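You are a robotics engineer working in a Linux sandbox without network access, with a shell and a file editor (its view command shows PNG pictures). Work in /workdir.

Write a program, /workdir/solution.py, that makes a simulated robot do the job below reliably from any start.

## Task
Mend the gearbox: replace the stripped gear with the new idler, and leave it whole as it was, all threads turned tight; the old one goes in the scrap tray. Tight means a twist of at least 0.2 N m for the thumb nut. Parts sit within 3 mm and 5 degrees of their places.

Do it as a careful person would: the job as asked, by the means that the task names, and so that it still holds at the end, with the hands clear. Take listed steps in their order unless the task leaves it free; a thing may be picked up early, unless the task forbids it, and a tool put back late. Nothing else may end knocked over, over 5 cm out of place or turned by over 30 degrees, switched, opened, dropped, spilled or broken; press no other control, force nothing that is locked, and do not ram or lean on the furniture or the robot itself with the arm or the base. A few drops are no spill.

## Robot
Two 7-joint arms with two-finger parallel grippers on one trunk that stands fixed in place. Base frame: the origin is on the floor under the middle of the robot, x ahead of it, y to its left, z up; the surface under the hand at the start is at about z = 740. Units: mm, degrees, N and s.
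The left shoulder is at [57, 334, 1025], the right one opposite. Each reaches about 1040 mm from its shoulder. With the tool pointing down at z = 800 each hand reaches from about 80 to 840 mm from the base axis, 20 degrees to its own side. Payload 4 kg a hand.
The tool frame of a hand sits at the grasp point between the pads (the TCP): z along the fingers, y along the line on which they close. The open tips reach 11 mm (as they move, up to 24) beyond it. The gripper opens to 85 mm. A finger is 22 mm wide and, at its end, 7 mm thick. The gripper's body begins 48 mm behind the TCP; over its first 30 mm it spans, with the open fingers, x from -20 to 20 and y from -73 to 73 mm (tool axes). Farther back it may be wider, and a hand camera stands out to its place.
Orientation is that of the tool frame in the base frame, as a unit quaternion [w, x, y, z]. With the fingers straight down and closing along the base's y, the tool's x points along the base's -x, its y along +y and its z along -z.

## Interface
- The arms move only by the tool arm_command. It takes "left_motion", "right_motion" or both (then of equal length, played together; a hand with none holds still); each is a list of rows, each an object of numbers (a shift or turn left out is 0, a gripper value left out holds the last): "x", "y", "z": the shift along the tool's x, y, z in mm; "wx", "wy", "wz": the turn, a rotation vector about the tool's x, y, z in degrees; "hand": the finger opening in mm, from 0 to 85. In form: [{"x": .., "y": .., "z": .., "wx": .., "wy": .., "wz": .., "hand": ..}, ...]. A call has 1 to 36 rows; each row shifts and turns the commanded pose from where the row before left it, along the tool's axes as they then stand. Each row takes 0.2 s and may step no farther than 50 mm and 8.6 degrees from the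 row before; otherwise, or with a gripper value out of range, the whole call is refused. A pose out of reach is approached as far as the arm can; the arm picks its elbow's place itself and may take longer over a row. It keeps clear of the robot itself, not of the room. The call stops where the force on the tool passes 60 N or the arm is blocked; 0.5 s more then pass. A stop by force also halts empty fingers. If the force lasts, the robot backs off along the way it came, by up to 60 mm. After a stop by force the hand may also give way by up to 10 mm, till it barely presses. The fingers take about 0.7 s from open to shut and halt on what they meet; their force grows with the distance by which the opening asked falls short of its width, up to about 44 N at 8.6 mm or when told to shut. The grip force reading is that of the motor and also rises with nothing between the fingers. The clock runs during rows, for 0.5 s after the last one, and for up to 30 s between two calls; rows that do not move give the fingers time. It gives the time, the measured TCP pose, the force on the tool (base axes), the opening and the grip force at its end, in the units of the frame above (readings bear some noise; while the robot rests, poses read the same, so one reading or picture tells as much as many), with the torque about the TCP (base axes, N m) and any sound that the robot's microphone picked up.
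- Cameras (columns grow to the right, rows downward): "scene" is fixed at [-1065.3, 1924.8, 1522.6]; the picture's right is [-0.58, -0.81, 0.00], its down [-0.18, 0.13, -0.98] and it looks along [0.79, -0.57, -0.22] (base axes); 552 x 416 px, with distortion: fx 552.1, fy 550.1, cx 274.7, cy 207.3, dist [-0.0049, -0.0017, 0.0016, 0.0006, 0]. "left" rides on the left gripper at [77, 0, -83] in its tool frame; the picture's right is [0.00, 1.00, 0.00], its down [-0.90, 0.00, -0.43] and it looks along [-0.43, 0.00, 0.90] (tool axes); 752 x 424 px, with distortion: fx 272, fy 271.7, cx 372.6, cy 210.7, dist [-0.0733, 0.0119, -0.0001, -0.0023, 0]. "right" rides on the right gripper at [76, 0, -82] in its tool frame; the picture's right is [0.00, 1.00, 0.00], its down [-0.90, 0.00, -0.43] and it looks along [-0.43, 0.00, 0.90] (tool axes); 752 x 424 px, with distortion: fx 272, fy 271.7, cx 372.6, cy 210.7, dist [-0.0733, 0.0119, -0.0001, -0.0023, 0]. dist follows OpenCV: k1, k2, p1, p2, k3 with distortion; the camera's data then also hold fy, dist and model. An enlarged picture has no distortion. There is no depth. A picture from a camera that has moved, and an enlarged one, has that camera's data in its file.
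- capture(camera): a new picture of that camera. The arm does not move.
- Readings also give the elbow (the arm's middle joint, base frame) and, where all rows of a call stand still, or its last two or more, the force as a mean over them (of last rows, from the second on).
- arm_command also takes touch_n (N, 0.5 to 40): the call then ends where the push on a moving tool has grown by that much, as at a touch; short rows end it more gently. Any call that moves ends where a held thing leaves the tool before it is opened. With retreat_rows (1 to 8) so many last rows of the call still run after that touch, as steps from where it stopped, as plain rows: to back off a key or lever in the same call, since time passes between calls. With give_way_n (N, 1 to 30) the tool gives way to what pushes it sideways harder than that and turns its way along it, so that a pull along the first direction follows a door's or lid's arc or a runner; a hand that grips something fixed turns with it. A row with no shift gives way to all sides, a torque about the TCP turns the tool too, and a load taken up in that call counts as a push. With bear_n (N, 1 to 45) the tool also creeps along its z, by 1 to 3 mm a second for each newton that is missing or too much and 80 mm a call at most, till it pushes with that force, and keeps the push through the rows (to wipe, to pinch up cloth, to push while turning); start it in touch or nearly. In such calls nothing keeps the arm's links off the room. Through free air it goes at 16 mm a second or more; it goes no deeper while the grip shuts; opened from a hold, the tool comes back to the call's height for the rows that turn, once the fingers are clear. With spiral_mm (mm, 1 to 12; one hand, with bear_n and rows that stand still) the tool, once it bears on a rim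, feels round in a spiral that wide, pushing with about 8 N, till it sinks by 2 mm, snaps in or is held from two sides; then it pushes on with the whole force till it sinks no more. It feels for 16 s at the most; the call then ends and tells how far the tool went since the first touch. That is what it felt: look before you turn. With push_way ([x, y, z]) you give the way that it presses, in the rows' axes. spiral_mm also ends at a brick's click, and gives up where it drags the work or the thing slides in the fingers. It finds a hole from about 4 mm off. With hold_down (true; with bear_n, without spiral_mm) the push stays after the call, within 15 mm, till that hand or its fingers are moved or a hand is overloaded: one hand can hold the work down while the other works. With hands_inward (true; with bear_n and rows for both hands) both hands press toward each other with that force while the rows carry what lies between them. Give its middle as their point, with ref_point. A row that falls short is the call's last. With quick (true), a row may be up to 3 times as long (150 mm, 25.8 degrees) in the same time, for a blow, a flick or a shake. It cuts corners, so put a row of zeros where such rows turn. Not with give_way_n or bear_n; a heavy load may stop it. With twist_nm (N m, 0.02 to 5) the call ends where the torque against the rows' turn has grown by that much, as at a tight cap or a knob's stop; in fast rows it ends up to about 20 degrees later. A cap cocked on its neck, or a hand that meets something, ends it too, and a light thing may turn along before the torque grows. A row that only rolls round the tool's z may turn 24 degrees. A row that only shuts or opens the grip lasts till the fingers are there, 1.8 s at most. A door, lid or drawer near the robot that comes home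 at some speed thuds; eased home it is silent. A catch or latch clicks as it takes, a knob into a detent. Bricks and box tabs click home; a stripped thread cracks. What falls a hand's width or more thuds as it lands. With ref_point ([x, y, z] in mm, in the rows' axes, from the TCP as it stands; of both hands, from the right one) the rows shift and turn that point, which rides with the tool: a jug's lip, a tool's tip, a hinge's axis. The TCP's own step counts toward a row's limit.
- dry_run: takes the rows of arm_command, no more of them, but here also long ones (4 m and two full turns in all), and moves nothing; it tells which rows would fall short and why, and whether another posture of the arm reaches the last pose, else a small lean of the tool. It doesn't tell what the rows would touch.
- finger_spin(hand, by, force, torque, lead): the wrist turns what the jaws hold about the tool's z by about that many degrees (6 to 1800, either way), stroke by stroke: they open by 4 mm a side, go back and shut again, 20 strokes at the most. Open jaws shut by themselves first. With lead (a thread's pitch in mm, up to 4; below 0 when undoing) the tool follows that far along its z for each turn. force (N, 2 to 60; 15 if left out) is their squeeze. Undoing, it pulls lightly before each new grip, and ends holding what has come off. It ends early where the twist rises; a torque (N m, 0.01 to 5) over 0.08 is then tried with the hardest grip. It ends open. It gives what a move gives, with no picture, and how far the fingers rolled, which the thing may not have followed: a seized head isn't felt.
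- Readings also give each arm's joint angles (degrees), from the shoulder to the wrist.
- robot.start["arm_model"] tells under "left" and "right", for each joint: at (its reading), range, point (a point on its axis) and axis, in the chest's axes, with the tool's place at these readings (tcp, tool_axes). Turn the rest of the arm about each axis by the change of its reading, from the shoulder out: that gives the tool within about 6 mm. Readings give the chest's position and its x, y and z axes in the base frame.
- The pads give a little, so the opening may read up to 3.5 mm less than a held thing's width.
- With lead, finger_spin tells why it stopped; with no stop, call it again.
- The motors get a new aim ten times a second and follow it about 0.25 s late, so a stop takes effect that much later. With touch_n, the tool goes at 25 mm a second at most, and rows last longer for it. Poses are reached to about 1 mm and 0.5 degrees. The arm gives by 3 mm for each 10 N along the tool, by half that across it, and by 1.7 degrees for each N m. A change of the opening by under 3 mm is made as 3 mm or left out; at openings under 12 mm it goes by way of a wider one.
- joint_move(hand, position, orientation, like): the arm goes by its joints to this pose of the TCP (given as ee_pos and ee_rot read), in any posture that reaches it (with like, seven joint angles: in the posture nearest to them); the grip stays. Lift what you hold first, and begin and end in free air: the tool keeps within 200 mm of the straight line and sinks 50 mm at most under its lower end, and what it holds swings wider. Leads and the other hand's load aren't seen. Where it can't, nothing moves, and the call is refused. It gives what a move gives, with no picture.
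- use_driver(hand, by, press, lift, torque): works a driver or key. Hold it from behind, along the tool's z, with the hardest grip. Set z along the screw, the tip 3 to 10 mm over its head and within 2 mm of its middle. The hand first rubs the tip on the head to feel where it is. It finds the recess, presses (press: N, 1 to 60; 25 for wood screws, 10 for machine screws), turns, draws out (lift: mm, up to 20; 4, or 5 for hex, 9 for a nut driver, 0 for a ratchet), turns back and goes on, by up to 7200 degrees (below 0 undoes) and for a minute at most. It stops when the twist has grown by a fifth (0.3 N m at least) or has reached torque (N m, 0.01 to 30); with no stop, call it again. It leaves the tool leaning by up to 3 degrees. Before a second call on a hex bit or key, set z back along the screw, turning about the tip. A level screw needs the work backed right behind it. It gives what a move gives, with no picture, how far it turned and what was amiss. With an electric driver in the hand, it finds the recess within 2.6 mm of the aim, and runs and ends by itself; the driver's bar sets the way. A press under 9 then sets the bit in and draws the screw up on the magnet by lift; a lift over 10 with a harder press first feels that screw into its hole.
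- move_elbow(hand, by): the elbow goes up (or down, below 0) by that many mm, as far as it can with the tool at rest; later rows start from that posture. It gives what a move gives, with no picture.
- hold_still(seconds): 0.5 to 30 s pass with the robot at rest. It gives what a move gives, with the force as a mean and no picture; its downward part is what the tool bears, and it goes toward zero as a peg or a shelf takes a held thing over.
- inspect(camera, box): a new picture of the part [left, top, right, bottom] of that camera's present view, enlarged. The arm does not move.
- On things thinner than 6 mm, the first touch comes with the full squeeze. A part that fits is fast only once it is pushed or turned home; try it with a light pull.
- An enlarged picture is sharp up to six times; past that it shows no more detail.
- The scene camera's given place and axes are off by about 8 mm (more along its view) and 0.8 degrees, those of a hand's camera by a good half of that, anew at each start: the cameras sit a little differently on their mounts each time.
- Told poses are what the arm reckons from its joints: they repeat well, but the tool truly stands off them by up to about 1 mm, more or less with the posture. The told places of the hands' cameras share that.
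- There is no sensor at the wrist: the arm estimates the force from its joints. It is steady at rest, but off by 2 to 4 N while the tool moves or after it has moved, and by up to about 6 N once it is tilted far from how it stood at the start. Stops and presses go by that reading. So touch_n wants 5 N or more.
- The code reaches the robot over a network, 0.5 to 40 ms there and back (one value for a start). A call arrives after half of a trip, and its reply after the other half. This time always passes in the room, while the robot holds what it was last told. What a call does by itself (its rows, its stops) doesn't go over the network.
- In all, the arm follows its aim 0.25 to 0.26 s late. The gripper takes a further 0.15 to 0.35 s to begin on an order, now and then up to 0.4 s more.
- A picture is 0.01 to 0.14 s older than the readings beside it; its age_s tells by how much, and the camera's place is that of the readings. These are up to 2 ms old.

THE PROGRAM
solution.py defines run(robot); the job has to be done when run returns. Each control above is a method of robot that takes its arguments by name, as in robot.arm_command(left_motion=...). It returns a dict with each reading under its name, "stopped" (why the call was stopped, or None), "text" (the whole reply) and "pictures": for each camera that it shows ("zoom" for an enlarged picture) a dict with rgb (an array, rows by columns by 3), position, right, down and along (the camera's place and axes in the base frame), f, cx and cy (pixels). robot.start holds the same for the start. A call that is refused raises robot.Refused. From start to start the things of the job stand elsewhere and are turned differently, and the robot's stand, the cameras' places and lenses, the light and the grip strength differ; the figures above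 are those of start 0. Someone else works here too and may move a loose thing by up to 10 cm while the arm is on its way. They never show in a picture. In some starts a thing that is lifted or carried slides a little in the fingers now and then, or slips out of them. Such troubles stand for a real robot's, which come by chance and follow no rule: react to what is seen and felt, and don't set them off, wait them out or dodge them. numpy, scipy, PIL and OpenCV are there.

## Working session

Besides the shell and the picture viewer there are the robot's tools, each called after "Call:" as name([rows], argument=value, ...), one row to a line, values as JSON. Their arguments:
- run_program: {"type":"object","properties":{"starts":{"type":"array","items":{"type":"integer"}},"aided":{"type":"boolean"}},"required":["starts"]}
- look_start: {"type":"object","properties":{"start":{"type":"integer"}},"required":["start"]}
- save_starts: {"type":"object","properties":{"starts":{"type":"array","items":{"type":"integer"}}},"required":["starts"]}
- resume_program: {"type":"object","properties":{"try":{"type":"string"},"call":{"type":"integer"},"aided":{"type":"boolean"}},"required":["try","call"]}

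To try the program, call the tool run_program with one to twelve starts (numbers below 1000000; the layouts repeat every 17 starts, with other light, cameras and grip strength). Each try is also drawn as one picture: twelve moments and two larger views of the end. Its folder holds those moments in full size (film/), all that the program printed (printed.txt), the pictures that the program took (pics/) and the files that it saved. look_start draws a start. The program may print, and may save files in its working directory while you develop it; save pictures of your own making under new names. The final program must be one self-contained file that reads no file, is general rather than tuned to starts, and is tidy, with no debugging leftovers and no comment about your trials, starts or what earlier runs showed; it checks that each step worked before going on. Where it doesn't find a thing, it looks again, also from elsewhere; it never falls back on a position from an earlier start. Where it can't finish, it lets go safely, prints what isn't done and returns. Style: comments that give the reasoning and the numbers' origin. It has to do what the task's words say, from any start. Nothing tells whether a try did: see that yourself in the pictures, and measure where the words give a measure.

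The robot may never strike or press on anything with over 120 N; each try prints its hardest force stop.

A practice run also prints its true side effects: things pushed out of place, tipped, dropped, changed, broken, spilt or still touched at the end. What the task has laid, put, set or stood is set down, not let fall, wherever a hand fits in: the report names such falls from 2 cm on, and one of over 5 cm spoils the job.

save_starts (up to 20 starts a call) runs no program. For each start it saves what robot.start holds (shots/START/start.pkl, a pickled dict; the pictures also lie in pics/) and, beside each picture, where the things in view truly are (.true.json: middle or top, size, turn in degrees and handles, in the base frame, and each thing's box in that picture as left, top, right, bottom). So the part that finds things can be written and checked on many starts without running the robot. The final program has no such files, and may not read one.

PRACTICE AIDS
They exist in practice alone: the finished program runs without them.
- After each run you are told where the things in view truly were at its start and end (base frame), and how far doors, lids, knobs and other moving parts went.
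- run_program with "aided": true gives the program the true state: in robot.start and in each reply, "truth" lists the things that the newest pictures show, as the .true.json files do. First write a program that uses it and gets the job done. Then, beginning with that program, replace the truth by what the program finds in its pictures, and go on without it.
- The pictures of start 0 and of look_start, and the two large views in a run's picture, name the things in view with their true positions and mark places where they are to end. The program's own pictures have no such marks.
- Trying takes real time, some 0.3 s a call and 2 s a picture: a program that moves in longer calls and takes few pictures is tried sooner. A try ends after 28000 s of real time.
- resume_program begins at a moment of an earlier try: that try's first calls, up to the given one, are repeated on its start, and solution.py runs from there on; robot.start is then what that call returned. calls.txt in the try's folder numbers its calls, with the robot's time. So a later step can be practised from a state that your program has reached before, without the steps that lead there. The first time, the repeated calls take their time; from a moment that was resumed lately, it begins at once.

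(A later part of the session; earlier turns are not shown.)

```bash
cd /workdir && cat src/60_job.py
```

```text
# ---------------------------------------------------------------------------- the job
class Job(Worker):
    CLEAR_MATCH = 3.6           # a gearbox in plain view scores 4 to 5, other things under 3
    STROKE_MOST = 264.0         # eleven rows of rolling
    LOOSE_OPENING = NUT.width + 8
    SEATED = 3.0                # heights are good to 1.5 mm; a part that is caught stands 6 mm high or more

    def __init__(self, robot):
        super().__init__(robot)
        self.cover = self.old_gear = self.idler = None
        self.nuts, self.seated = {}, {}
        self.mesh_phase = None

    def steps(self):
        first, second = STUD_AT
        return [
            ("find the gearbox and calibrate the cameras", self.survey),
            ("take the first thumb nut off", lambda: self.take_nut_off(first)),
            ("take the second thumb nut off", lambda: self.take_nut_off(second)),
            ("take the cover off", self.take_cover_off),
            ("put the stripped gear in the scrap tray", self.scrap_old_gear),
            ("fit the new idler", self.fit_idler),
            ("put the cover back", self.fit_cover),
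            ("screw the first thumb nut tight", lambda: self.fit_nut(first)),
            ("screw the second thumb nut tight", lambda: self.fit_nut(second)),
            ("check the result and take the hands away", self.finish),
        ]

    # ---- getting to know the bench
    def survey(self):
        for hand in self.hands:
            hand.move([hand.pose.at_least(HIGH)], 30.0)
            if hand.is_contorted():
                hand.take_usual_posture()
        self.find_gearbox()
        self.update_map()
        for hand in self.hands[::-1]:
            self.calibrate(hand)
        self.box = self.hands[0].box
        self.update_map()
        self.list_parts()

    def find_gearbox(self):
        lookouts = [(hand, x, y, roll) for x, y, roll in ((450, 60, 60), (450, 380, 20), (560, 220, 200))
                    for hand in self.hands]
        while True:
            self.box, score = match_gearbox(self.views)
            dbg('gearbox', self.box, score)  #DBG
            if score > self.CLEAR_MATCH:
                return
            if not lookouts:
                raise Failed("no gearbox is to be seen")
            hand, x, y, roll = lookouts.pop(0)
            self.use(hand)
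            place = np.array([x, y * hand.side, HIGH])
            self.travel(hand, Pose(place, hand.yaw_at(place, roll), np.zeros(3)))
            self.views.append(hand.look())

    def update_map(self):
        things = {"gearbox": Footprint(self.box.middle, self.box.yaw, BOX_HALF, GEAR_SEAT + 3),
                  "gearbox top": Footprint(self.box.middle, self.box.yaw, COVER_HALF, NUT_SEAT + NUT.height)}
        self.map.survey(self.views, things)
        tray, share = match_tray(self.views, self.map.points, self.map.top)
        dbg('tray', tray, share)  #DBG
        if share > 0.5:
            self.tray = things["tray"] = tray
        for place, _ in round_patches(self.views, "white", 24, BENCH_Z + GEAR_FACE, self.map.points):
            if self.map.top[self.map.cells(place)] and self.map.is_low(place):
                things["idler"] = Footprint(place, 0.0, (IDLER.radius,) * 2, IDLER.height)
                break
        dbg('idler', things.get('idler'))  #DBG
        self.map.survey(self.views, things)
        dbg_map(self)  #DBG

    def calibrate(self, hand):
        """Look at the nuts and the knob from all sides. Rolling the wrist shows how the camera
        sits beside the tool's axis, leaning it how far the camera is behind the fingertips."""
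        self.use(hand)
        along = min(STUD_AT, key=lambda a: gap(self.box.point(a), hand.shoulder))
        focus, box, sightings, views = self.box.point(0.5 * along), self.box, [], []
        overview = self.viewpoint(hand, focus, 10, 0.0, HIGH - BENCH_Z)
        if overview is not None:
            self.travel(hand, overview, 85.0)
            self.views.append(hand.look())
            self.update_map()
        for stances in (((10, 0), (100, -20), (100, 0), (190, 0), (280, -20), (280, 0)),
                        ((235, 0), (145, -15), (145, 0), (55, 0), (10, 20))):
            for roll, lean in stances:
                pose = self.viewpoint(hand, focus, roll, lean)
                if pose is None:
                    continue
                self.travel(hand, pose, 85.0)
                views.append(hand.look())
                sightings += sight_marks(views[-1], box, 28.0 if len(views) < 4 else 12.0)
                if len(sightings) > 1:
                    box, _ = adjust(hand.eye, box, sightings)
            # Now that the places are known, find every face again, close to where it belongs.
            sightings = [s for view in views for s in sight_marks(view, box, 3.0)]
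            if len(sightings) < 2:
                continue
            box, misses = adjust(hand.eye, box, sightings)
            good = [s for s, miss in zip(sightings, misses) if miss < 0.6]
            dbg('calibrated', hand.name, hand.eye.error, box, len(views), misses.round(1))  #DBG
            dbg_save('cal_' + hand.name, (views, box))  #DBG
            if len(good) >= 8 and len({id(s[0]) for s in good}) >= 4:
                hand.box, _ = adjust(hand.eye, box, good)
                self.box = hand.box
                self.views += views
                return
        raise Failed(f"the {hand.name} camera couldn't be calibrated on the gearbox")

    def list_parts(self):
        box = self.box
        self.nuts = {along: Part(NUT, f"thumb nut {k + 1}", box.point(along, NUT_SEAT + NUT.height))
                     for k, along in enumerate(STUD_AT)}
        self.cover = Part(COVER, "cover", box.point(SHAFT_AT, COVER_SEAT + COVER.height), box.yaw)
        self.old_gear = Part(OLD_GEAR, "stripped gear", box.point(SHAFT_AT, GEAR_SEAT + OLD_GEAR.height))
        self.idler, seen = Part(IDLER, "idler", self.old_gear.seat), self.map.things.get("idler")
        self.idler.face = at_height(seen.middle if seen else box.middle, box.middle[2] + IDLER.height)
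        self.parts = [*self.nuts.values(), self.cover, self.old_gear, self.idler]
        # Nothing is taken apart before the new gear has been seen.
        if seen is None:
            self.idler.astray = True
            self.approach(self.idler, None, None)
            self.map.note(self.idler.label, self.idler.footprint())
        # The cover needs the most room, so its place is booked before the nuts get theirs.
        plan = self.plan(COVER, [self.station_of(self.cover)])
        if plan is None:
            raise Failed("the cover is out of reach")
        station = self.free_station(self.cover, plan[0], plan[1], toward_robot(self.cover.face),
                                    self.leads_to(COVER, self.cover_station(self.box)))
        self.map.note(self.cover.label, Part(COVER, "", station.face, station.yaw).footprint())

    def cover_station(self, box):
        return Station(box.point(SHAFT_AT, COVER_SEAT + COVER.height), box.yaw, SMALL_LEAN, True)

    # ---- threads
    def nut_hand(self, along):
        face = self.box.point(along)
        return min(self.hands, key=lambda hand: gap(face, hand.shoulder))

    def stroke_yaws(self, hand, face):
        """The widest range of yaw through which the hand can turn above a stud."""
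        grip, yaws = planned_grip(NUT, 0), hand.yaws(face, 6.0)
        strains = np.array([self.strain(hand, grip.pose(face, yaw), hover=25.0) for yaw in yaws])
        if np.isfinite(strains.min()):
            for allowed in (4.0, 7.0, 20.0):
                runs, count = ndimage.label(strains < strains.min() + allowed)
                run = max((yaws[runs == k + 1] for k in range(count)), key=len)
                if run[-1] - run[0] >= (150 if allowed < 20 else 60):
                    spare = max(0.0, run[-1] - run[0] - self.STROKE_MOST) / 2
                    return run[0] + spare, run[-1] - spare
        raise Failed("the hand has no room to turn a thumb nut")

    def stand_over_nut(self, hand, along, rise, yaw):
        """Put the open fingers round the nut, with the tool on the stud's axis."""
        pose = planned_grip(NUT, 0).pose(hand.box.point(along, NUT_SEAT + NUT.height + rise), yaw)
        now = hand.pose
        if gap(now.place, pose.place) > 5 or abs(now.yaw - yaw) > 10 or now.place[2] > pose.place[2] + 10:
            self.travel(hand, pose.raised(28), NUT.width + 14)
            hand.move([pose.raised(NUT.depth + 6)], 8.0)
            if hand.feel(pose) and hand.pose.place[2] > pose.place[2] + 3:
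                raise Mishap("the fingers met something over the nut")
        hand.move([pose], 4.0)

    def nut_rise(self, hand, along):
        """How high the nut between the open fingers stands over its seat. Its size tells that,
        and so does its place in the picture, since it is on the stud's axis."""
        seat = hand.box.point(along, NUT_SEAT + NUT.height)
        guess = at_height(seat, hand.pose.to_world(planned_grip(NUT, 0).face)[2])
        view = hand.zoom(guess, 26.0)
        face = find_face(view, NUT.rings, guess, 4.0, 3, (0.0, 4.0, -4.0))
        if face.quality < 0.5 or gap(face.centre, seat) > 3:
            raise Mishap("the nut is not to be seen on its stud")
        place = view.camera()[0]
        ray = face.centre - place
        on_axis = place[2] + ray[2] * (ray[:2] @ (seat - place)[:2]) / (ray[:2] @ ray[:2])
        dbg('nut rise %.2f' % ((on_axis + face.centre[2]) / 2 - seat[2]), 'by size', face.centre - seat, 'q %.2f' % face.quality)  #DBG
        return float((on_axis + face.centre[2]) / 2 - seat[2])

    def stroke(self, hand, yaw):
        """Shut on the nut and turn it till the tool has this yaw, following the thread."""
        stopped = hand.send([{"hand": 0.0}] + roll_rows(yaw - hand.pose.yaw, THREAD_PITCH))
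        dbg('stroke', hand.pose.place, 'yaw %.0f' % hand.pose.yaw, 'w', hand.opening, hand.readings[hand.name + '_wrist_force'], hand.readings[hand.name + '_wrist_torque'][2], stopped or '')  #DBG
        if stopped or abs(hand.opening - NUT.width) > 3.5:
            raise Mishap(f"the nut wasn't turned ({stopped or 'it is not between the fingers'})")

    def wind_back(self, hand, yaw):
        stopped = hand.send([{"hand": self.LOOSE_OPENING}] + roll_rows(yaw - hand.pose.yaw))
        if stopped:
            raise Mishap(f"turning the open hand back was cut short ({stopped})")

    def comes_up(self, hand):
        """A light pull: 4 mm up is 13 N on the arm's springs. Tells whether the nut follows."""
        before = hand.pose.place[2]
        hand.send([{"z": -2.0}] * 2 + [{}] * 2)
        dbg('pull %.1f' % (hand.pose.place[2] - before))  #DBG
        if hand.pose.place[2] - before > 2.2:
            return True
        hand.send([{"z": 2.0}] * 2)
        return False

    def is_on_stud(self, nut):
        self.recover(nut)
        return nut.is_over_seat()

    def take_nut_off(self, along):
        nut, hand = self.nuts[along], self.nut_hand(along)
        if self.is_on_stud(nut):
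            self.unscrew(hand, along)
        else:
            hand = self.take(nut)
        self.lay_aside_for(hand, Station(hand.box.point(along, NUT_SEAT + NUT.height), None, (0,), True))

    def unscrew(self, hand, along):
        """Turn the nut up its thread, stroke by stroke, and end holding it."""
        nut, seat = self.nuts[along], hand.box.point(along, NUT_SEAT + NUT.height)
        low, high = self.stroke_yaws(hand, seat)
        self.use(hand)
        self.stand_over_nut(hand, along, 0.0, low)
        rise = self.nut_rise(hand, along)
        self.seated.setdefault(along, rise)
        rise -= self.seated[along]
        while rise < THREAD_LENGTH + 2:
            self.stroke(hand, high)
            rise += THREAD_PITCH * (high - low) / 360
            if rise > THREAD_LENGTH and self.comes_up(hand):
                hand.part, hand.grip = nut, planned_grip(NUT, 0)
                self.lift(hand)
                return
            self.wind_back(hand, low)
            self.stand_over_nut(hand, along, min(rise, THREAD_LENGTH), low)
        raise Mishap(f"{nut.label} is still on its thread")

    def fit_nut(self, along):
        nut, hand = self.nuts[along], self.nut_hand(along)
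        seat = hand.box.point(along, NUT_SEAT + NUT.height)
        low, high = self.stroke_yaws(hand, seat)
        if not self.is_on_stud(nut):
            self.take(nut, Station(seat, None, (0,), True), [hand])
            self.start_thread(hand, along, low, high)
        self.tighten(hand, along, low, high)

    def start_thread(self, hand, along, low, high):
        """Lower the nut onto the stud and turn it about its own axis till a pull shows it fast."""
        nut, start = hand.part, hand.box.point(along, NUT_SEAT + NUT.height + THREAD_LENGTH)
        self.lower_onto(hand, start, lambda grip: high, STUD_TOP - NUT_SEAT - THREAD_LENGTH)
        # 1.5 mm on the arm's springs is a push of 5 N, which keeps the threads in touch.
        face = hand.pose.to_world(hand.grip.face) - 1.5 * UP
        drop = THREAD_PITCH * (high - low) / 360
        stopped = hand.move([hand.grip.pose(face - share * drop * UP, high + share * (low - high))
                             for share in np.linspace(0, 1, int((high - low) / 8) + 1)], 2.0)
        hand.send([{"z": -1.5}])
        if stopped or self.comes_up(hand):
            self.lift(hand)
            raise Mishap(f"{nut.label} didn't take the thread")
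        hand.part, nut.face = None, start - drop * UP
        self.wind_back(hand, high)

    def tighten(self, hand, along, low, high):
        """Turn the nut down till the fingers, with their whole force, slip on it. That takes
        0.3 to 0.5 N m, more than the 0.2 asked for and too little to harm the thread.
        The arm's torque estimate is too coarse to show this, so the camera does: the nut is as
        low as it was at first, and further turning doesn't lower it. Heights repeat to about
        0.15 mm, so they are compared over more than a millimetre of thread."""
        nut, seat = self.nuts[along], hand.box.point(along, NUT_SEAT + NUT.height)
        drop = THREAD_PITCH * (high - low) / 360
        self.use(hand)
        self.stand_over_nut(hand, along, nut.face[2] - seat[2], high)
        rise = self.nut_rise(hand, along) - self.seated[along]
        for _ in range(TRIES):
            strokes = max(int(round(rise / drop)), int(np.ceil(1.1 / drop)))
            for done in range(1, strokes + 1):
                self.stroke(hand, low)
                self.wind_back(hand, high)
                self.stand_over_nut(hand, along, max(rise - done * drop, drop / 2), high)
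            before, rise = rise, self.nut_rise(hand, along) - self.seated[along]
            nut.face = seat + max(rise, 0.0) * UP
            if before - rise < strokes * drop / 2 and before < 2:
                if rise > 1.2:
                    break
                hand.move([hand.pose.raised(NUT.depth + 14)], 8.0)
                return
        raise Failed(f"{nut.label} doesn't go down to its seat")

    # ---- fitting parts on pins
    def lower_onto(self, hand, seat, yaw_for, entry):
        """Lower the held part over its pins till its face is at the seat; entry is how far above
        the seat it meets them. The chamfers catch it from about 1.5 mm off. If it lands on the
        pins, it is measured again and then tried a little to each side."""
        part = hand.part
        for shift in ((0, 0), (0, 0), (1.5, 0), (-1.5, 0), (0, 1.5), (0, -1.5)):
            self.travel(hand, hand.grip.pose(seat, yaw_for(hand.grip)).raised(entry + 12))
            if not self.check_grip(hand) or np.linalg.norm(hand.grip.tilt) > 12:
                break
            pose = hand.grip.pose(seat + [*shift, 0], yaw_for(hand.grip))
            # Two short legs: the second takes out what the joints' friction left of the first.
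            hand.move([pose.raised(entry + 8)], 6.0)
            hand.move([pose.raised(entry + 4)], 4.0)
            for force in (TOUCH, NUDGE, NUDGE):
                off = hand.pose.place - pose.place  #DBG
                hand.feel(hand.pose._replace(place=at_height(hand.pose.place, pose.place[2] - 6)), force)
                above = hand.pose.place[2] - pose.place[2]
                dbg('lowered', part.label, force, 'above %.1f' % above, 'off before', off[:2], 'after', (hand.pose.place - pose.place)[:2], 'yaw off %.1f' % (hand.pose.yaw - pose.yaw))  #DBG
                if part.kind is IDLER and self.SEATED < above < entry - 10:
                    above = self.mesh(hand, seat, pose)
                if above < self.SEATED:
                    return
            self.lift(hand)
        raise Mishap(f"the {part.label} doesn't go down to its seat")

    def mesh(self, hand, seat, pose):
        """The idler rests on the other gears' teeth: turn it to and fro under a light push till
        the teeth find their gaps. Gives how far it is still above the seat."""
        for by in (4, 8, -4, -8, 12, -12, 20, -20):
            height = hand.pose.place[2] - pose.place[2]
            hand.move([hand.grip.pose(seat, pose.yaw + by).raised(height - 1.0)], 2.0)
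            hand.feel(hand.grip.pose(seat, pose.yaw + by).raised(-4))
            above = hand.pose.place[2] - pose.place[2]
            dbg('mesh', by, 'above %.1f' % above)  #DBG
            if above < self.SEATED:
                break
        return above

    def leave_seated(self, hand, seat):
        """Let go, and see that the part stays where it belongs."""
        part = hand.part
        self.release(hand)
        part.face = seat
        if not (self.examine(hand, part) and gap(part.face, seat) < 2.5 and abs(part.face[2] - seat[2]) < 3.5):
            raise Mishap(f"the {part.label} is not on its seat")

    # ---- cover and gears
    def take_cover_off(self):
        hand = self.take(self.cover)
        self.lay_aside_for(hand, self.cover_station(hand.box))

    def find_tray(self, views):
        """Bring the tray's place up to date. Tells whether it is still where it was thought to be.
        The fingers and what they hold may hide half of it."""
        last = self.tray
        tray, share = match_tray(views, self.map.points, self.map.top) if views else (None, 0.0)
        dbg('tray', tray, share)  #DBG
        if share < 0.35:
            self.tray = None
            raise Mishap("the scrap tray is not to be seen")
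        self.tray = tray
        self.map.note("tray", tray)
        return last is not None and gap(tray.middle, last.middle) < 12

    def tray_station(self):
        face = at_height(self.tray.middle, self.box.middle[2] + TRAY_FLOOR + OLD_GEAR.height)
        return Station(face, None, ANY_LEAN[:9], True)

    def scrap_old_gear(self):
        gear = self.old_gear
        if gear.astray:
            # If it has slipped into the tray, any way up will do.
            body = np.vstack(self.search(gear, None).shapes(OLD_GEAR))
            self.find_tray(self.views_of(body.mean(0)) + self.views_of(self.box.middle, (20,), 300.0))
            if self.tray.beyond(body).max() < 0 and body[:, 2].min() < BENCH_Z + TRAY_FLOOR + 5:
                return
        if self.tray is None:
            self.find_tray(self.views_of(self.box.middle, (20, 110, 200), 300.0))
        if self.mesh_phase is None:
            # Its teeth show how the new gear's have to stand to mesh with both neighbours.
            self.approach(gear, self.tray_station(), None)
            self.mesh_phase = gear.yaw
        hand = self.take(gear, self.tray_station())
        for _ in range(TRIES):
            pose = self.best_pose(hand, hand.grip, self.tray_station())[1]
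            if pose is None:
                break
            self.travel(hand, pose.raised(40))
            if self.find_tray([hand.look()]) and self.set_down(hand, self.tray_station()):
                hand.move([hand.pose.raised(20)], 10.0, 60.0)
                self.find_tray([hand.look()])
                if self.examine(hand, gear) and self.tray.beyond(gear.face) < -10:
                    return
                gear.astray = True
                break
        raise Mishap("the stripped gear isn't in the tray")

    def fit_idler(self):
        seat_for = lambda box: box.point(SHAFT_AT, GEAR_SEAT + IDLER.height)
        hand = self.take(self.idler, Station(seat_for(self.box), None, SMALL_LEAN, True))
        seat = seat_for(hand.box)
        station = Station(seat, self.mesh_phase, SMALL_LEAN, True)
        pose = self.best_pose(hand, hand.grip, station, 360 / TEETH)[1]
        if pose is None:
            raise Mishap("the idler's shaft is out of reach with this grip")
        self.lower_onto(hand, seat, lambda grip: pose.yaw + wrap(self.mesh_phase - grip.twist - pose.yaw, 360 / TEETH),
                        SHAFT_TOP - GEAR_SEAT)
        self.leave_seated(hand, seat)

    def fit_cover(self):
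        hand = self.take(self.cover, self.cover_station(self.box))
        station = self.cover_station(hand.box)
        pose = self.best_pose(hand, hand.grip, station)[1]
        if pose is None:
            raise Mishap("the cover's place is out of reach with this grip")
        self.lower_onto(hand, station.face, lambda grip: pose.yaw + wrap(station.yaw - grip.twist - pose.yaw),
                        STUD_TOP - COVER_SEAT)
        self.leave_seated(hand, station.face)

    def finish(self):
        for hand in self.hands:
            self.park(hand)

    # ---- running the steps
    def persist(self, step):
        """Do a step, and after a mishap free the hands and do it again. A slip is nobody's
        mistake and is less likely to recur the same way, so it counts for less."""
        setbacks = 0.0
        while setbacks < TRIES:
            try:
                return step()
            except Mishap as mishap:
                print(f"Trying again: {mishap}.")
                dbg('MISHAP', mishap)  #DBG
                setbacks += 0.25 if isinstance(mishap, Slip) else 1.0
                self.free_hands()
        raise Failed("it went wrong too often")

    def free_hands(self):
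        for hand in self.hands:
            if hand.part is not None:
                try:
                    self.lay_aside(hand)
                except Mishap as mishap:
                    print(f"While setting it down: {mishap}.")
            if hand.part is None and hand.pose.place[2] < BENCH_Z + 110:
                if hand.opening > EMPTY:
                    hand.set_opening(max(hand.opening, self.LOOSE_OPENING))
                hand.move([hand.pose.raised(30)], 8.0)

    def give_up(self):
        """Leave nothing in the hands and nothing touched, as far as that can be done."""
        def let_go():
            for hand in self.hands:
                if hand.part is not None:
                    hand.feel(hand.pose.raised(-120))
                    self.release(hand)

        for action in (self.free_hands, let_go, *(lambda h=hand: self.park(h) for hand in self.hands)):
            try:
                action()
            except (Failed, Mishap, self.hands[0].robot.Refused) as trouble:
                print(f"While clearing up: {trouble}.")


def run(robot):
    job = Job(robot)
    steps = job.steps()
    for number, (name, step) in enumerate(steps):
        try:
            dbg('=====', name)  #DBG
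            job.persist(step)
        except Exception as trouble:    # whatever it is, the hands must be left safe
            dbg(traceback.format_exc())  #DBG
            print(f"Stopped: {trouble}. Not done: " + "; ".join(name for name, _ in steps[number:]) + ".")
            job.give_up()
            return
    print("Done: the new idler is in, the gearbox is closed and tight, the stripped gear is in the tray.")
```

```bash
cd /workdir && cat src/40_map.py src/30_hand.py
```

```text
# ---------------------------------------------------------------------------- the bench
class Footprint(namedtuple("Footprint", "middle yaw half height")):
    """A box that stands on the bench."""

    def beyond(self, points):
        """How far points lie outside its outline; below 0 inside."""
        along, across = (np.abs((points - self.middle) @ heading(self.yaw + by)) for by in (0, 90))
        return np.maximum(along - self.half[0], across - self.half[1])

    def distance(self, points):
        """From the nearest of the points; below 0 if one is inside."""
        return float(np.maximum(self.beyond(points), points[:, 2] - BENCH_Z - self.height).min())

    def walls(self, thickness=8.0):
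        """The four walls that it has if it is hollow."""
        return [Footprint(self.middle + (self.half[k % 2] - thickness / 2) * heading(self.yaw + 90 * k),
                          self.yaw + 90 * k, (thickness / 2, self.half[1 - k % 2]), self.height) for k in range(4)]


class BenchMap:
    """How high things stand on the bench, on the safe side: whatever no picture has shown
    to be bare bench counts as occupied."""

    CELL = 4.0
    CORNER = np.array([60.0, -800.0])
    LEVEL = 10.0
    UNKNOWN_HEIGHT = 85.0       # the tallest tools on such a bench
    LOOSE_HEIGHT = 25.0         # any part may be moved anywhere, so carry over at least this
    LEAFLET_HEIGHT = 270.0
    LEAFLET_SLOPE = 4.0         # twice as steep as they lean back

    def __init__(self):
        self.x, self.y = np.mgrid[self.CORNER[0]:1150:self.CELL, self.CORNER[1]:800:self.CELL]
        self.points = np.stack([self.x, self.y, np.full_like(self.x, BENCH_Z)], -1)
        self.things = {}        # footprints of what has been recognised or put down
        self.survey([], {})

    def disc(self, radius):
        return cv2.getStructuringElement(cv2.MORPH_ELLIPSE, (2 * int(round(radius / self.CELL)) + 1,) * 2)

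    def covered(self, print_, margin=0.0):
        return print_.beyond(self.points) < margin

    def survey(self, views, things):
        bare, white = np.zeros(self.x.shape, bool), np.zeros(self.x.shape, bool)
        for view in views:
            bare |= view.sample(view.colours()["bench"].astype(np.float32), self.points) > 0.9
            white |= view.sample(view.colours()["white"].astype(np.float32), self.points) > 0.5
        # Stray greenish specks are not bench; what lies outside the bench's outline is floor.
        bare = cv2.morphologyEx(bare.astype(np.uint8), cv2.MORPH_OPEN, self.disc(4)) > 0
        broad = cv2.morphologyEx(bare.astype(np.uint8), cv2.MORPH_OPEN, self.disc(24))
        self.top = np.zeros(bare.shape, np.uint8)
        if broad.any():
            cv2.fillConvexPoly(self.top, cv2.convexHull(cv2.findNonZero(broad)), 1)
        self.bare = bare & (self.top > 0)
        # A known thing hides some bench behind it, which needn't count as a tall unknown.
        known = np.zeros(bare.shape, bool)
        for print_ in things.values():
            known |= self.covered(print_, 25.0)
        hidden = ~bare & ~known
        paper = cv2.morphologyEx((white & hidden & (self.top > 0)).astype(np.uint8), cv2.MORPH_CLOSE, self.disc(30)) & hidden
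        paper = cv2.dilate(cv2.morphologyEx(paper, cv2.MORPH_OPEN, self.disc(32)), self.disc(16)) & hidden
        # A leaflet may hide a corner of the bench, and stand on it.
        self.paper = (paper > 0) | (cv2.dilate(paper, self.disc(80)) > self.top)
        unknown = hidden & (paper == 0) & (cv2.erode(self.top, self.disc(12)) > 0)
        bulky = cv2.morphologyEx(unknown.astype(np.uint8), cv2.MORPH_CLOSE, self.disc(8))
        bulky = cv2.morphologyEx(bulky, cv2.MORPH_OPEN, self.disc(8)) > 0
        self.things = dict(things)
        self.ground = np.maximum(self.leaflets(), bulky * self.UNKNOWN_HEIGHT)
        self.refresh()

    def leaflets(self):
        """The leaflets' heights. They face the gearbox and lean away from it, but their ends and
        backs are upright, and there they get a margin of 16 mm."""
        if "gearbox" not in self.things:
            return self.paper * self.LEAFLET_HEIGHT
        forward = self.things["gearbox"].middle - self.points
        forward /= np.linalg.norm(forward, axis=-1, keepdims=True) + 1e-6
        steps = np.arange(0, 16 + self.LEAFLET_HEIGHT / self.LEAFLET_SLOPE, self.CELL)
        behind_foot = np.cumprod([self.paper[self.cells(self.points + step * forward)] for step in steps], 0).sum(0)
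        height = np.clip(self.LEAFLET_SLOPE * (behind_foot * self.CELL - 16), 0, self.LEAFLET_HEIGHT)
        return cv2.dilate(height, self.disc(16))

    def note(self, name, print_):
        """Enter where a thing is now; None when it has left the bench."""
        self.things.pop(name, None)
        if print_ is not None:
            self.things[name] = print_
        self.refresh()

    def refresh(self):
        height = self.ground.copy()
        for print_ in self.things.values():
            height = np.maximum(height, self.covered(print_) * print_.height)
        self.skyline = cv2.dilate(height.astype(np.float32), self.disc(12))
        # For each level, the distance to the nearest thing that stands higher.
        self.room = np.array([
            cv2.distanceTransform((height <= level).astype(np.uint8), cv2.DIST_L2, 5).clip(0, 100) * self.CELL
            for level in np.arange(0, self.LEAFLET_HEIGHT + 1, self.LEVEL)])

    def cells(self, points):
        index = np.round((points[..., :2] - self.CORNER) / self.CELL).astype(int)
        return tuple(np.moveaxis(np.clip(index, 0, np.array(self.x.shape) - 1), -1, 0))

    def is_low(self, place):
        """Neither a leaflet nor a known thing is at this place."""
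        cell = self.cells(place)
        return not self.paper[cell] and not any(self.covered(p)[cell] for p in self.things.values())

    def clearance(self, points):
        """The least sideways distance from these points to anything as high as they are."""
        levels = np.clip((points[:, 2] - BENCH_Z) // self.LEVEL, 0, len(self.room) - 1).astype(int)
        return float(self.room[(levels,) + self.cells(points)].min())

    def height_at(self, points, floor=LOOSE_HEIGHT):
        return BENCH_Z + np.maximum(self.skyline[self.cells(points)], floor)

    def lift_needed(self, points, floor=LOOSE_HEIGHT):
        """How far these points must rise to pass 10 mm over everything."""
        return float(np.max(self.height_at(points, floor) + 10.0 - points[:, 2]))

    def on_top(self, view):
        """The mask of the view's pixels that look at the bench rather than past it."""
        pixels = np.dstack(np.meshgrid(*(np.arange(2.0, size, 4) for size in view.size)))
        return cv2.resize(self.top[self.cells(view.on_plane(pixels, BENCH_Z))], tuple(view.size))

    def free_places(self, half, yaws, near, roll):
        """Places (with their yaws) where a rectangle has bare bench all round, nearest first.
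        Those count as farther that are nearer to the bench's edge than a part may roll."""
        to_edge = ndimage.distance_transform_edt(self.top) * self.CELL
        free, risk = self.bare & (to_edge > 16), 1.5 * np.maximum(0.0, roll - to_edge[::3, ::3])
        for print_ in self.things.values():
            free &= ~self.covered(print_, 6.0)
        span = int(np.hypot(*half) / self.CELL) + 1
        dx, dy = np.mgrid[-span:span + 1, -span:span + 1] * self.CELL
        places = []
        for extra, yaw in yaws:
            c, s, _ = heading(yaw)
            shape = (np.abs(dx * c + dy * s) <= half[0]) & (np.abs(dy * c - dx * s) <= half[1])
            fits = cv2.erode(free.astype(np.uint8), shape.astype(np.uint8))[::3, ::3] > 0
            places += [(gap(p, near) + extra + r, p, yaw) for p, r in zip(self.points[::3, ::3][fits], risk[fits])]
        places.sort(key=lambda entry: entry[0])
        return [(p, yaw) for _, p, yaw in places]


# ---------------------------------------------------------------------------- the hands
SHOULDER = np.array([57.0, 334.0, 1025.0])      # the left one, as the task gives it
UPPER_ARM, FOREARM, WRIST_BACK = 424.0, 314.0, 309.0    # the last up to the TCP; by the arm model
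STRETCH_EASY, STRETCH_MOST = 695.0, 727.0       # shoulder to wrist; the straight arm spans 734
ROLL_RANGE = 300.0              # of the last joint's 360, with room for the elbow's swing
TIP = 24.0                      # the fingertips stand this far beyond the TCP when gripping
DOWN = np.diag([-1.0, 1.0, -1.0])
ROW_TURN, ROW_ROLL = 8.4, 24.0  # the limits of a row, the first with a margin for rounding
EMPTY = 6.0                     # fingers that shut further hold none of the parts
USUAL_POSTURE = [-20, 25, -50, 85, 18, 82, 145]     # joint angles with room to reach all over the bench
TOUCH = 7.0                     # clear of the 2 to 4 N by which the moving arm's estimate is off
NUDGE = 16.0                    # lets a chamfer push the arm aside by 1.5 mm, at 7 N a mm

# Corners of the fingers, gripper, camera and wrist in the tool frame, for keeping clear.
HAND_OUTLINE = np.array(
    [(sx * x, sy * y, z) for x, y, z in ((11, 28, TIP), (11, 50, -15), (20, 73, -48), (20, 35, -48))
     for sx in (-1, 1) for sy in (-1, 1)]
    + [(x, y, z) for x, z in ((60, -70), (100, -75), (100, -115), (72, -150)) for y in (-21, 21)]
    + [(50 * np.cos(a), 50 * np.sin(a), z) for a in np.arange(0, 6.28, 0.79) for z in (-130, -220, -320)], float)


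def tip_reach(opening):
    """How far the fingertips stand beyond the TCP. They swing on 57 mm links: 11 open, 24 shut."""
    return np.sqrt(57.0 ** 2 - ((opening - 11.0) / 2) ** 2) - 33.0


def finger_outline(opening):
    """Points on both fingers in the tool frame; they thicken from 7 mm at their ends."""
    return np.array([(x, side * (opening / 2 + share * thick), tip_reach(opening) - back)
                     for thick, back in ((7, 0), (9, 12), (16, 22), (25, 40))
                     for share in (0, 1) for side in (-1, 1) for x in (-11, 0, 11)])


class Pose(namedtuple("Pose", "place yaw tilt")):
    """A tool pose: fingers down, then tilted (a rotation vector), then turned about the vertical.
    At yaw 0 the camera is on the robot's side of the fingers. Yaw is not wrapped, because it
    stands for the last joint's angle."""

    @property
    def axes(self):
        return turn(self.yaw * UP) @ turn(self.tilt) @ DOWN

    def raised(self, by):
        return self._replace(place=self.place + by * UP)

    def at_least(self, z):
        return self if self.place[2] >= z else self._replace(place=at_height(self.place, z))

    def toward(self, other, share):
        return Pose(*(a + share * (b - a) for a, b in zip(self, other)))

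    def rows_to(self, other, step):
        """How many rows it takes to get there, at step mm a row."""
        swept = abs(other.yaw - self.yaw) + np.linalg.norm(other.tilt - self.tilt)
        return int(np.ceil(max(np.linalg.norm(other.place - self.place) / step, swept / ROW_TURN, 1)))

    def to_world(self, points):
        return self.place + points @ self.axes.T


def lean_tilt(lean):
    """A lean about the line on which the fingers close; above 0 it dips the camera."""
    return np.array([0.0, -lean, 0.0])


class Grip(namedtuple("Grip", "face tilt twist")):
    """How a part sits in the hand: the middle of its top face in the tool frame, the tool's
    tilt at which it is upright, and its bearing less the tool's yaw."""

    def pose(self, face, yaw):
        """The tool pose that has the part upright with its top face at that place."""
        pose = Pose(np.zeros(3), yaw, self.tilt)
        return pose._replace(place=face - pose.to_world(self.face))


def planned_grip(kind, lean):
    """A round part stands upright between pads that lean about their closing line. Its axis
    crosses them 5 mm from their ends, nearer to the low corner the more they lean."""
    pad = np.array([0.15 * lean, 0.0, TIP - 5.0])
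    angle = np.radians(abs(lean))
    low_corner = 5.0 * np.cos(angle) + (11.0 - abs(pad[0])) * np.sin(angle)
    up = Pose(pad, 0.0, lean_tilt(lean)).axes.T @ UP
    return Grip(pad + (kind.depth - low_corner) * up, lean_tilt(lean), 0.0)


class Hand:
    """One arm with its gripper and camera. Every move is reckoned from the measured pose."""

    def __init__(self, robot, readings, name):
        self.robot, self.readings, self.name = robot, readings, name
        self.side = 1.0 if name == "left" else -1.0
        self.shoulder = SHOULDER * [1, self.side, 1]
        self.eye = Eye()
        self.first_view = View(robot.start["pictures"][name], self.eye)
        self.first_pose = self.pose
        self.box = None             # the gearbox as this arm measures it
        self.part = None            # what it holds, and how
        self.grip = None

    @property
    def pose(self):
        w, x, y, z = self.readings[self.name + "_ee_rot"]
        return self.pose_with(np.array(self.readings[self.name + "_ee_pos"], float),
                              Rotation.from_quat([x, y, z, w]).as_matrix())

    def pose_with(self, place, axes):
        """The pose with these tool axes, its yaw as near as can be to the middle of the wrist's range."""
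        swing = tilt_onto(UP, -axes[:, 2])
        middle = self.yaw_at(place, ROLL_RANGE / 2)
        yaw = middle + wrap(bearing(-(turn(-swing) @ axes)[:, 0]) - middle)
        return Pose(place, yaw, turn(-yaw * UP) @ swing)

    @property
    def opening(self):
        return float(self.readings[self.name + "_grip_width"])

    @property
    def bench(self):
        """The bench top's height as this arm measures it."""
        return self.box.middle[2]

    def load(self):
        """Points on the held part, in the tool frame."""
        return self.grip.face + np.vstack(self.part.kind.shapes()) @ Pose(None, -self.grip.twist, self.grip.tilt).axes

    def yaw_at(self, place, roll):
        """The yaw at which the last joint has used this much of its range."""
        return bearing(place - self.shoulder) + self.side * roll

    def yaws(self, place, period=15.0, offset=0.0):
        """All yaws of the form offset + k * period that the wrist can take at that place."""
        low, high = sorted(self.yaw_at(place, roll) for roll in (0.0, ROLL_RANGE))
        return np.arange(low + (offset - low) % period, high, period)

    def arm(self, pose):
        """From the shoulder to the wrist."""
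        return pose.to_world(np.array([0.0, 0.0, -WRIST_BACK])) - self.shoulder

    def stretch(self, pose):
        return float(np.linalg.norm(self.arm(pose)))

    def wrist_bend(self, pose):
        """The least angle between tool and forearm, wherever the arm puts its elbow. Near 0 the
        wrist may flip over, and at 117 it is at its stop."""
        arm, stretch = self.arm(pose), self.stretch(pose)
        forearm = (stretch ** 2 + FOREARM ** 2 - UPPER_ARM ** 2) / (2 * stretch * FOREARM)
        return float(np.degrees(np.arccos(arm @ pose.axes[:, 2] / stretch) - np.arccos(np.clip(forearm, -1, 1))))

    def crowds_trunk(self, pose):
        """The wrist would be hard by the chest, or under the other arm."""
        wrist = self.shoulder + self.arm(pose)
        return wrist[0] < 180 or gap(wrist, self.shoulder * [1, -1, 1]) < 280

    def forearm_outline(self, pose):
        """Points that the forearm stays above, with the elbow swung to either side."""
        arm = self.arm(pose)
        return np.array([self.shoulder + share * arm + side * heading(bearing(arm) + 90)
                         for share in (0.5, 0.7, 0.9) for side in (-90, 0, 90)])

    def drawn_in(self, pose, limit):
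        """The pose, shifted toward the shoulder till the arm's stretch is within the limit."""
        arm = self.arm(pose)
        excess = np.hypot(*arm[:2]) - np.sqrt(max(limit ** 2 - arm[2] ** 2, 0.0))
        return pose._replace(place=pose.place - max(excess, 0.0) * heading(bearing(arm)))

    def send(self, rows, **options):
        """Play rows, 36 to a call; gives the reason if they were cut short."""
        for first in range(0, len(rows), 36):
            reply = self.robot.arm_command(**{self.name + "_motion": rows[first:first + 36]}, **options)
            self.readings.update(reply)
            if self.part is not None and self.opening < EMPTY:
                self.lose_part()
            if reply["stopped"]:
                return reply["stopped"]
        return None

    def lose_part(self):
        part, self.part = self.part, None
        part.face, part.astray, part.holds = at_height(self.pose.place, self.bench + part.kind.height), True, []
        raise Slip(f"the {part.kind.name} slipped out of the fingers")

    def rows_through(self, legs):
        """Rows that go straight from pose to pose; a leg is a pose and the mm for each row."""
        rows, last = [], self.pose
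        for goal, step in legs:
            count = last.rows_to(goal, step)
            stops = [last.toward(goal, k / count) for k in range(count + 1)]
            for a, b in zip(stops, stops[1:]):
                spin = Rotation.from_matrix(a.axes.T @ b.axes).as_rotvec(degrees=True)
                values = np.r_[a.axes.T @ (b.place - a.place), spin]
                rows.append(dict(zip(("x", "y", "z", "wx", "wy", "wz"), map(float, values))))
            last = goal
        return rows

    def move(self, poses, step, opening=None):
        """Through the poses by step mm a row; a still row at the end lets the arm catch up."""
        rows = self.rows_through([(pose, step) for pose in poses]) + [{}]
        if opening is not None:
            rows[0]["hand"] = opening
        return self.send(rows)

    def feel(self, pose, force=TOUCH):
        """Down toward the pose till the first touch, the last 14 mm at 10 mm a second.
        Tells whether there was a touch."""
        legs = [(pose.raised(14), 4.0)] if self.pose.place[2] > pose.place[2] + 18 else []
        return self.send(self.rows_through(legs + [(pose, 2.0)]), touch_n=force) is not None

    def is_contorted(self):
        """With the shoulder or the wrist bent the other way, the arm soon runs into a joint's stop."""
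        joints = self.readings[self.name + "_joint angles"]
        return joints[1] < 0 or joints[5] < 0 or abs(joints[4]) > 120

    def take_usual_posture(self):
        """By the joints. The tool may stray and sink 50 mm, so this is done above the leaflets."""
        high = self.drawn_in(Pose(at_height(self.pose.place, 1110.0), 0.0, np.zeros(3)), STRETCH_EASY - 40).place
        self.move([self.pose.raised(60), self.pose._replace(place=high)], 30.0)
        self.readings.update(self.robot.joint_move(hand=self.name, position=high.tolist(), orientation=[0, 0, 1, 0],
                                                   like=USUAL_POSTURE))

    def set_opening(self, width):
        return self.send([{"hand": float(width)}])

    def look(self):
        return View(self.robot.capture(camera=self.name)["pictures"][self.name], self.eye)

    def zoom(self, point, radius):
        """An enlarged picture that shows at least this radius around the point."""
        as_at_first = self.first_pose.to_world((point - self.pose.place) @ self.pose.axes)
        size = self.first_view.size
        half = np.clip(radius / self.first_view.pixel_size(as_at_first), size[1] / 12, size[1] / 2 - 1)
        half = half * size / size[1]
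        middle = np.clip(self.first_view.project(as_at_first), half, size - half)
        box = [int(value) for value in np.r_[middle - half, middle + half]]
        return View(self.robot.inspect(camera=self.name, box=box)["pictures"]["zoom"], self.eye)


def roll_rows(angle, lead=0.0):
    """Rows that turn the tool counterclockwise, seen from above, and rise by lead for each turn."""
    count = int(np.ceil(abs(angle) / ROW_ROLL))
    return [{"wz": -angle / count, "z": -lead * angle / count / 360}] * count
```

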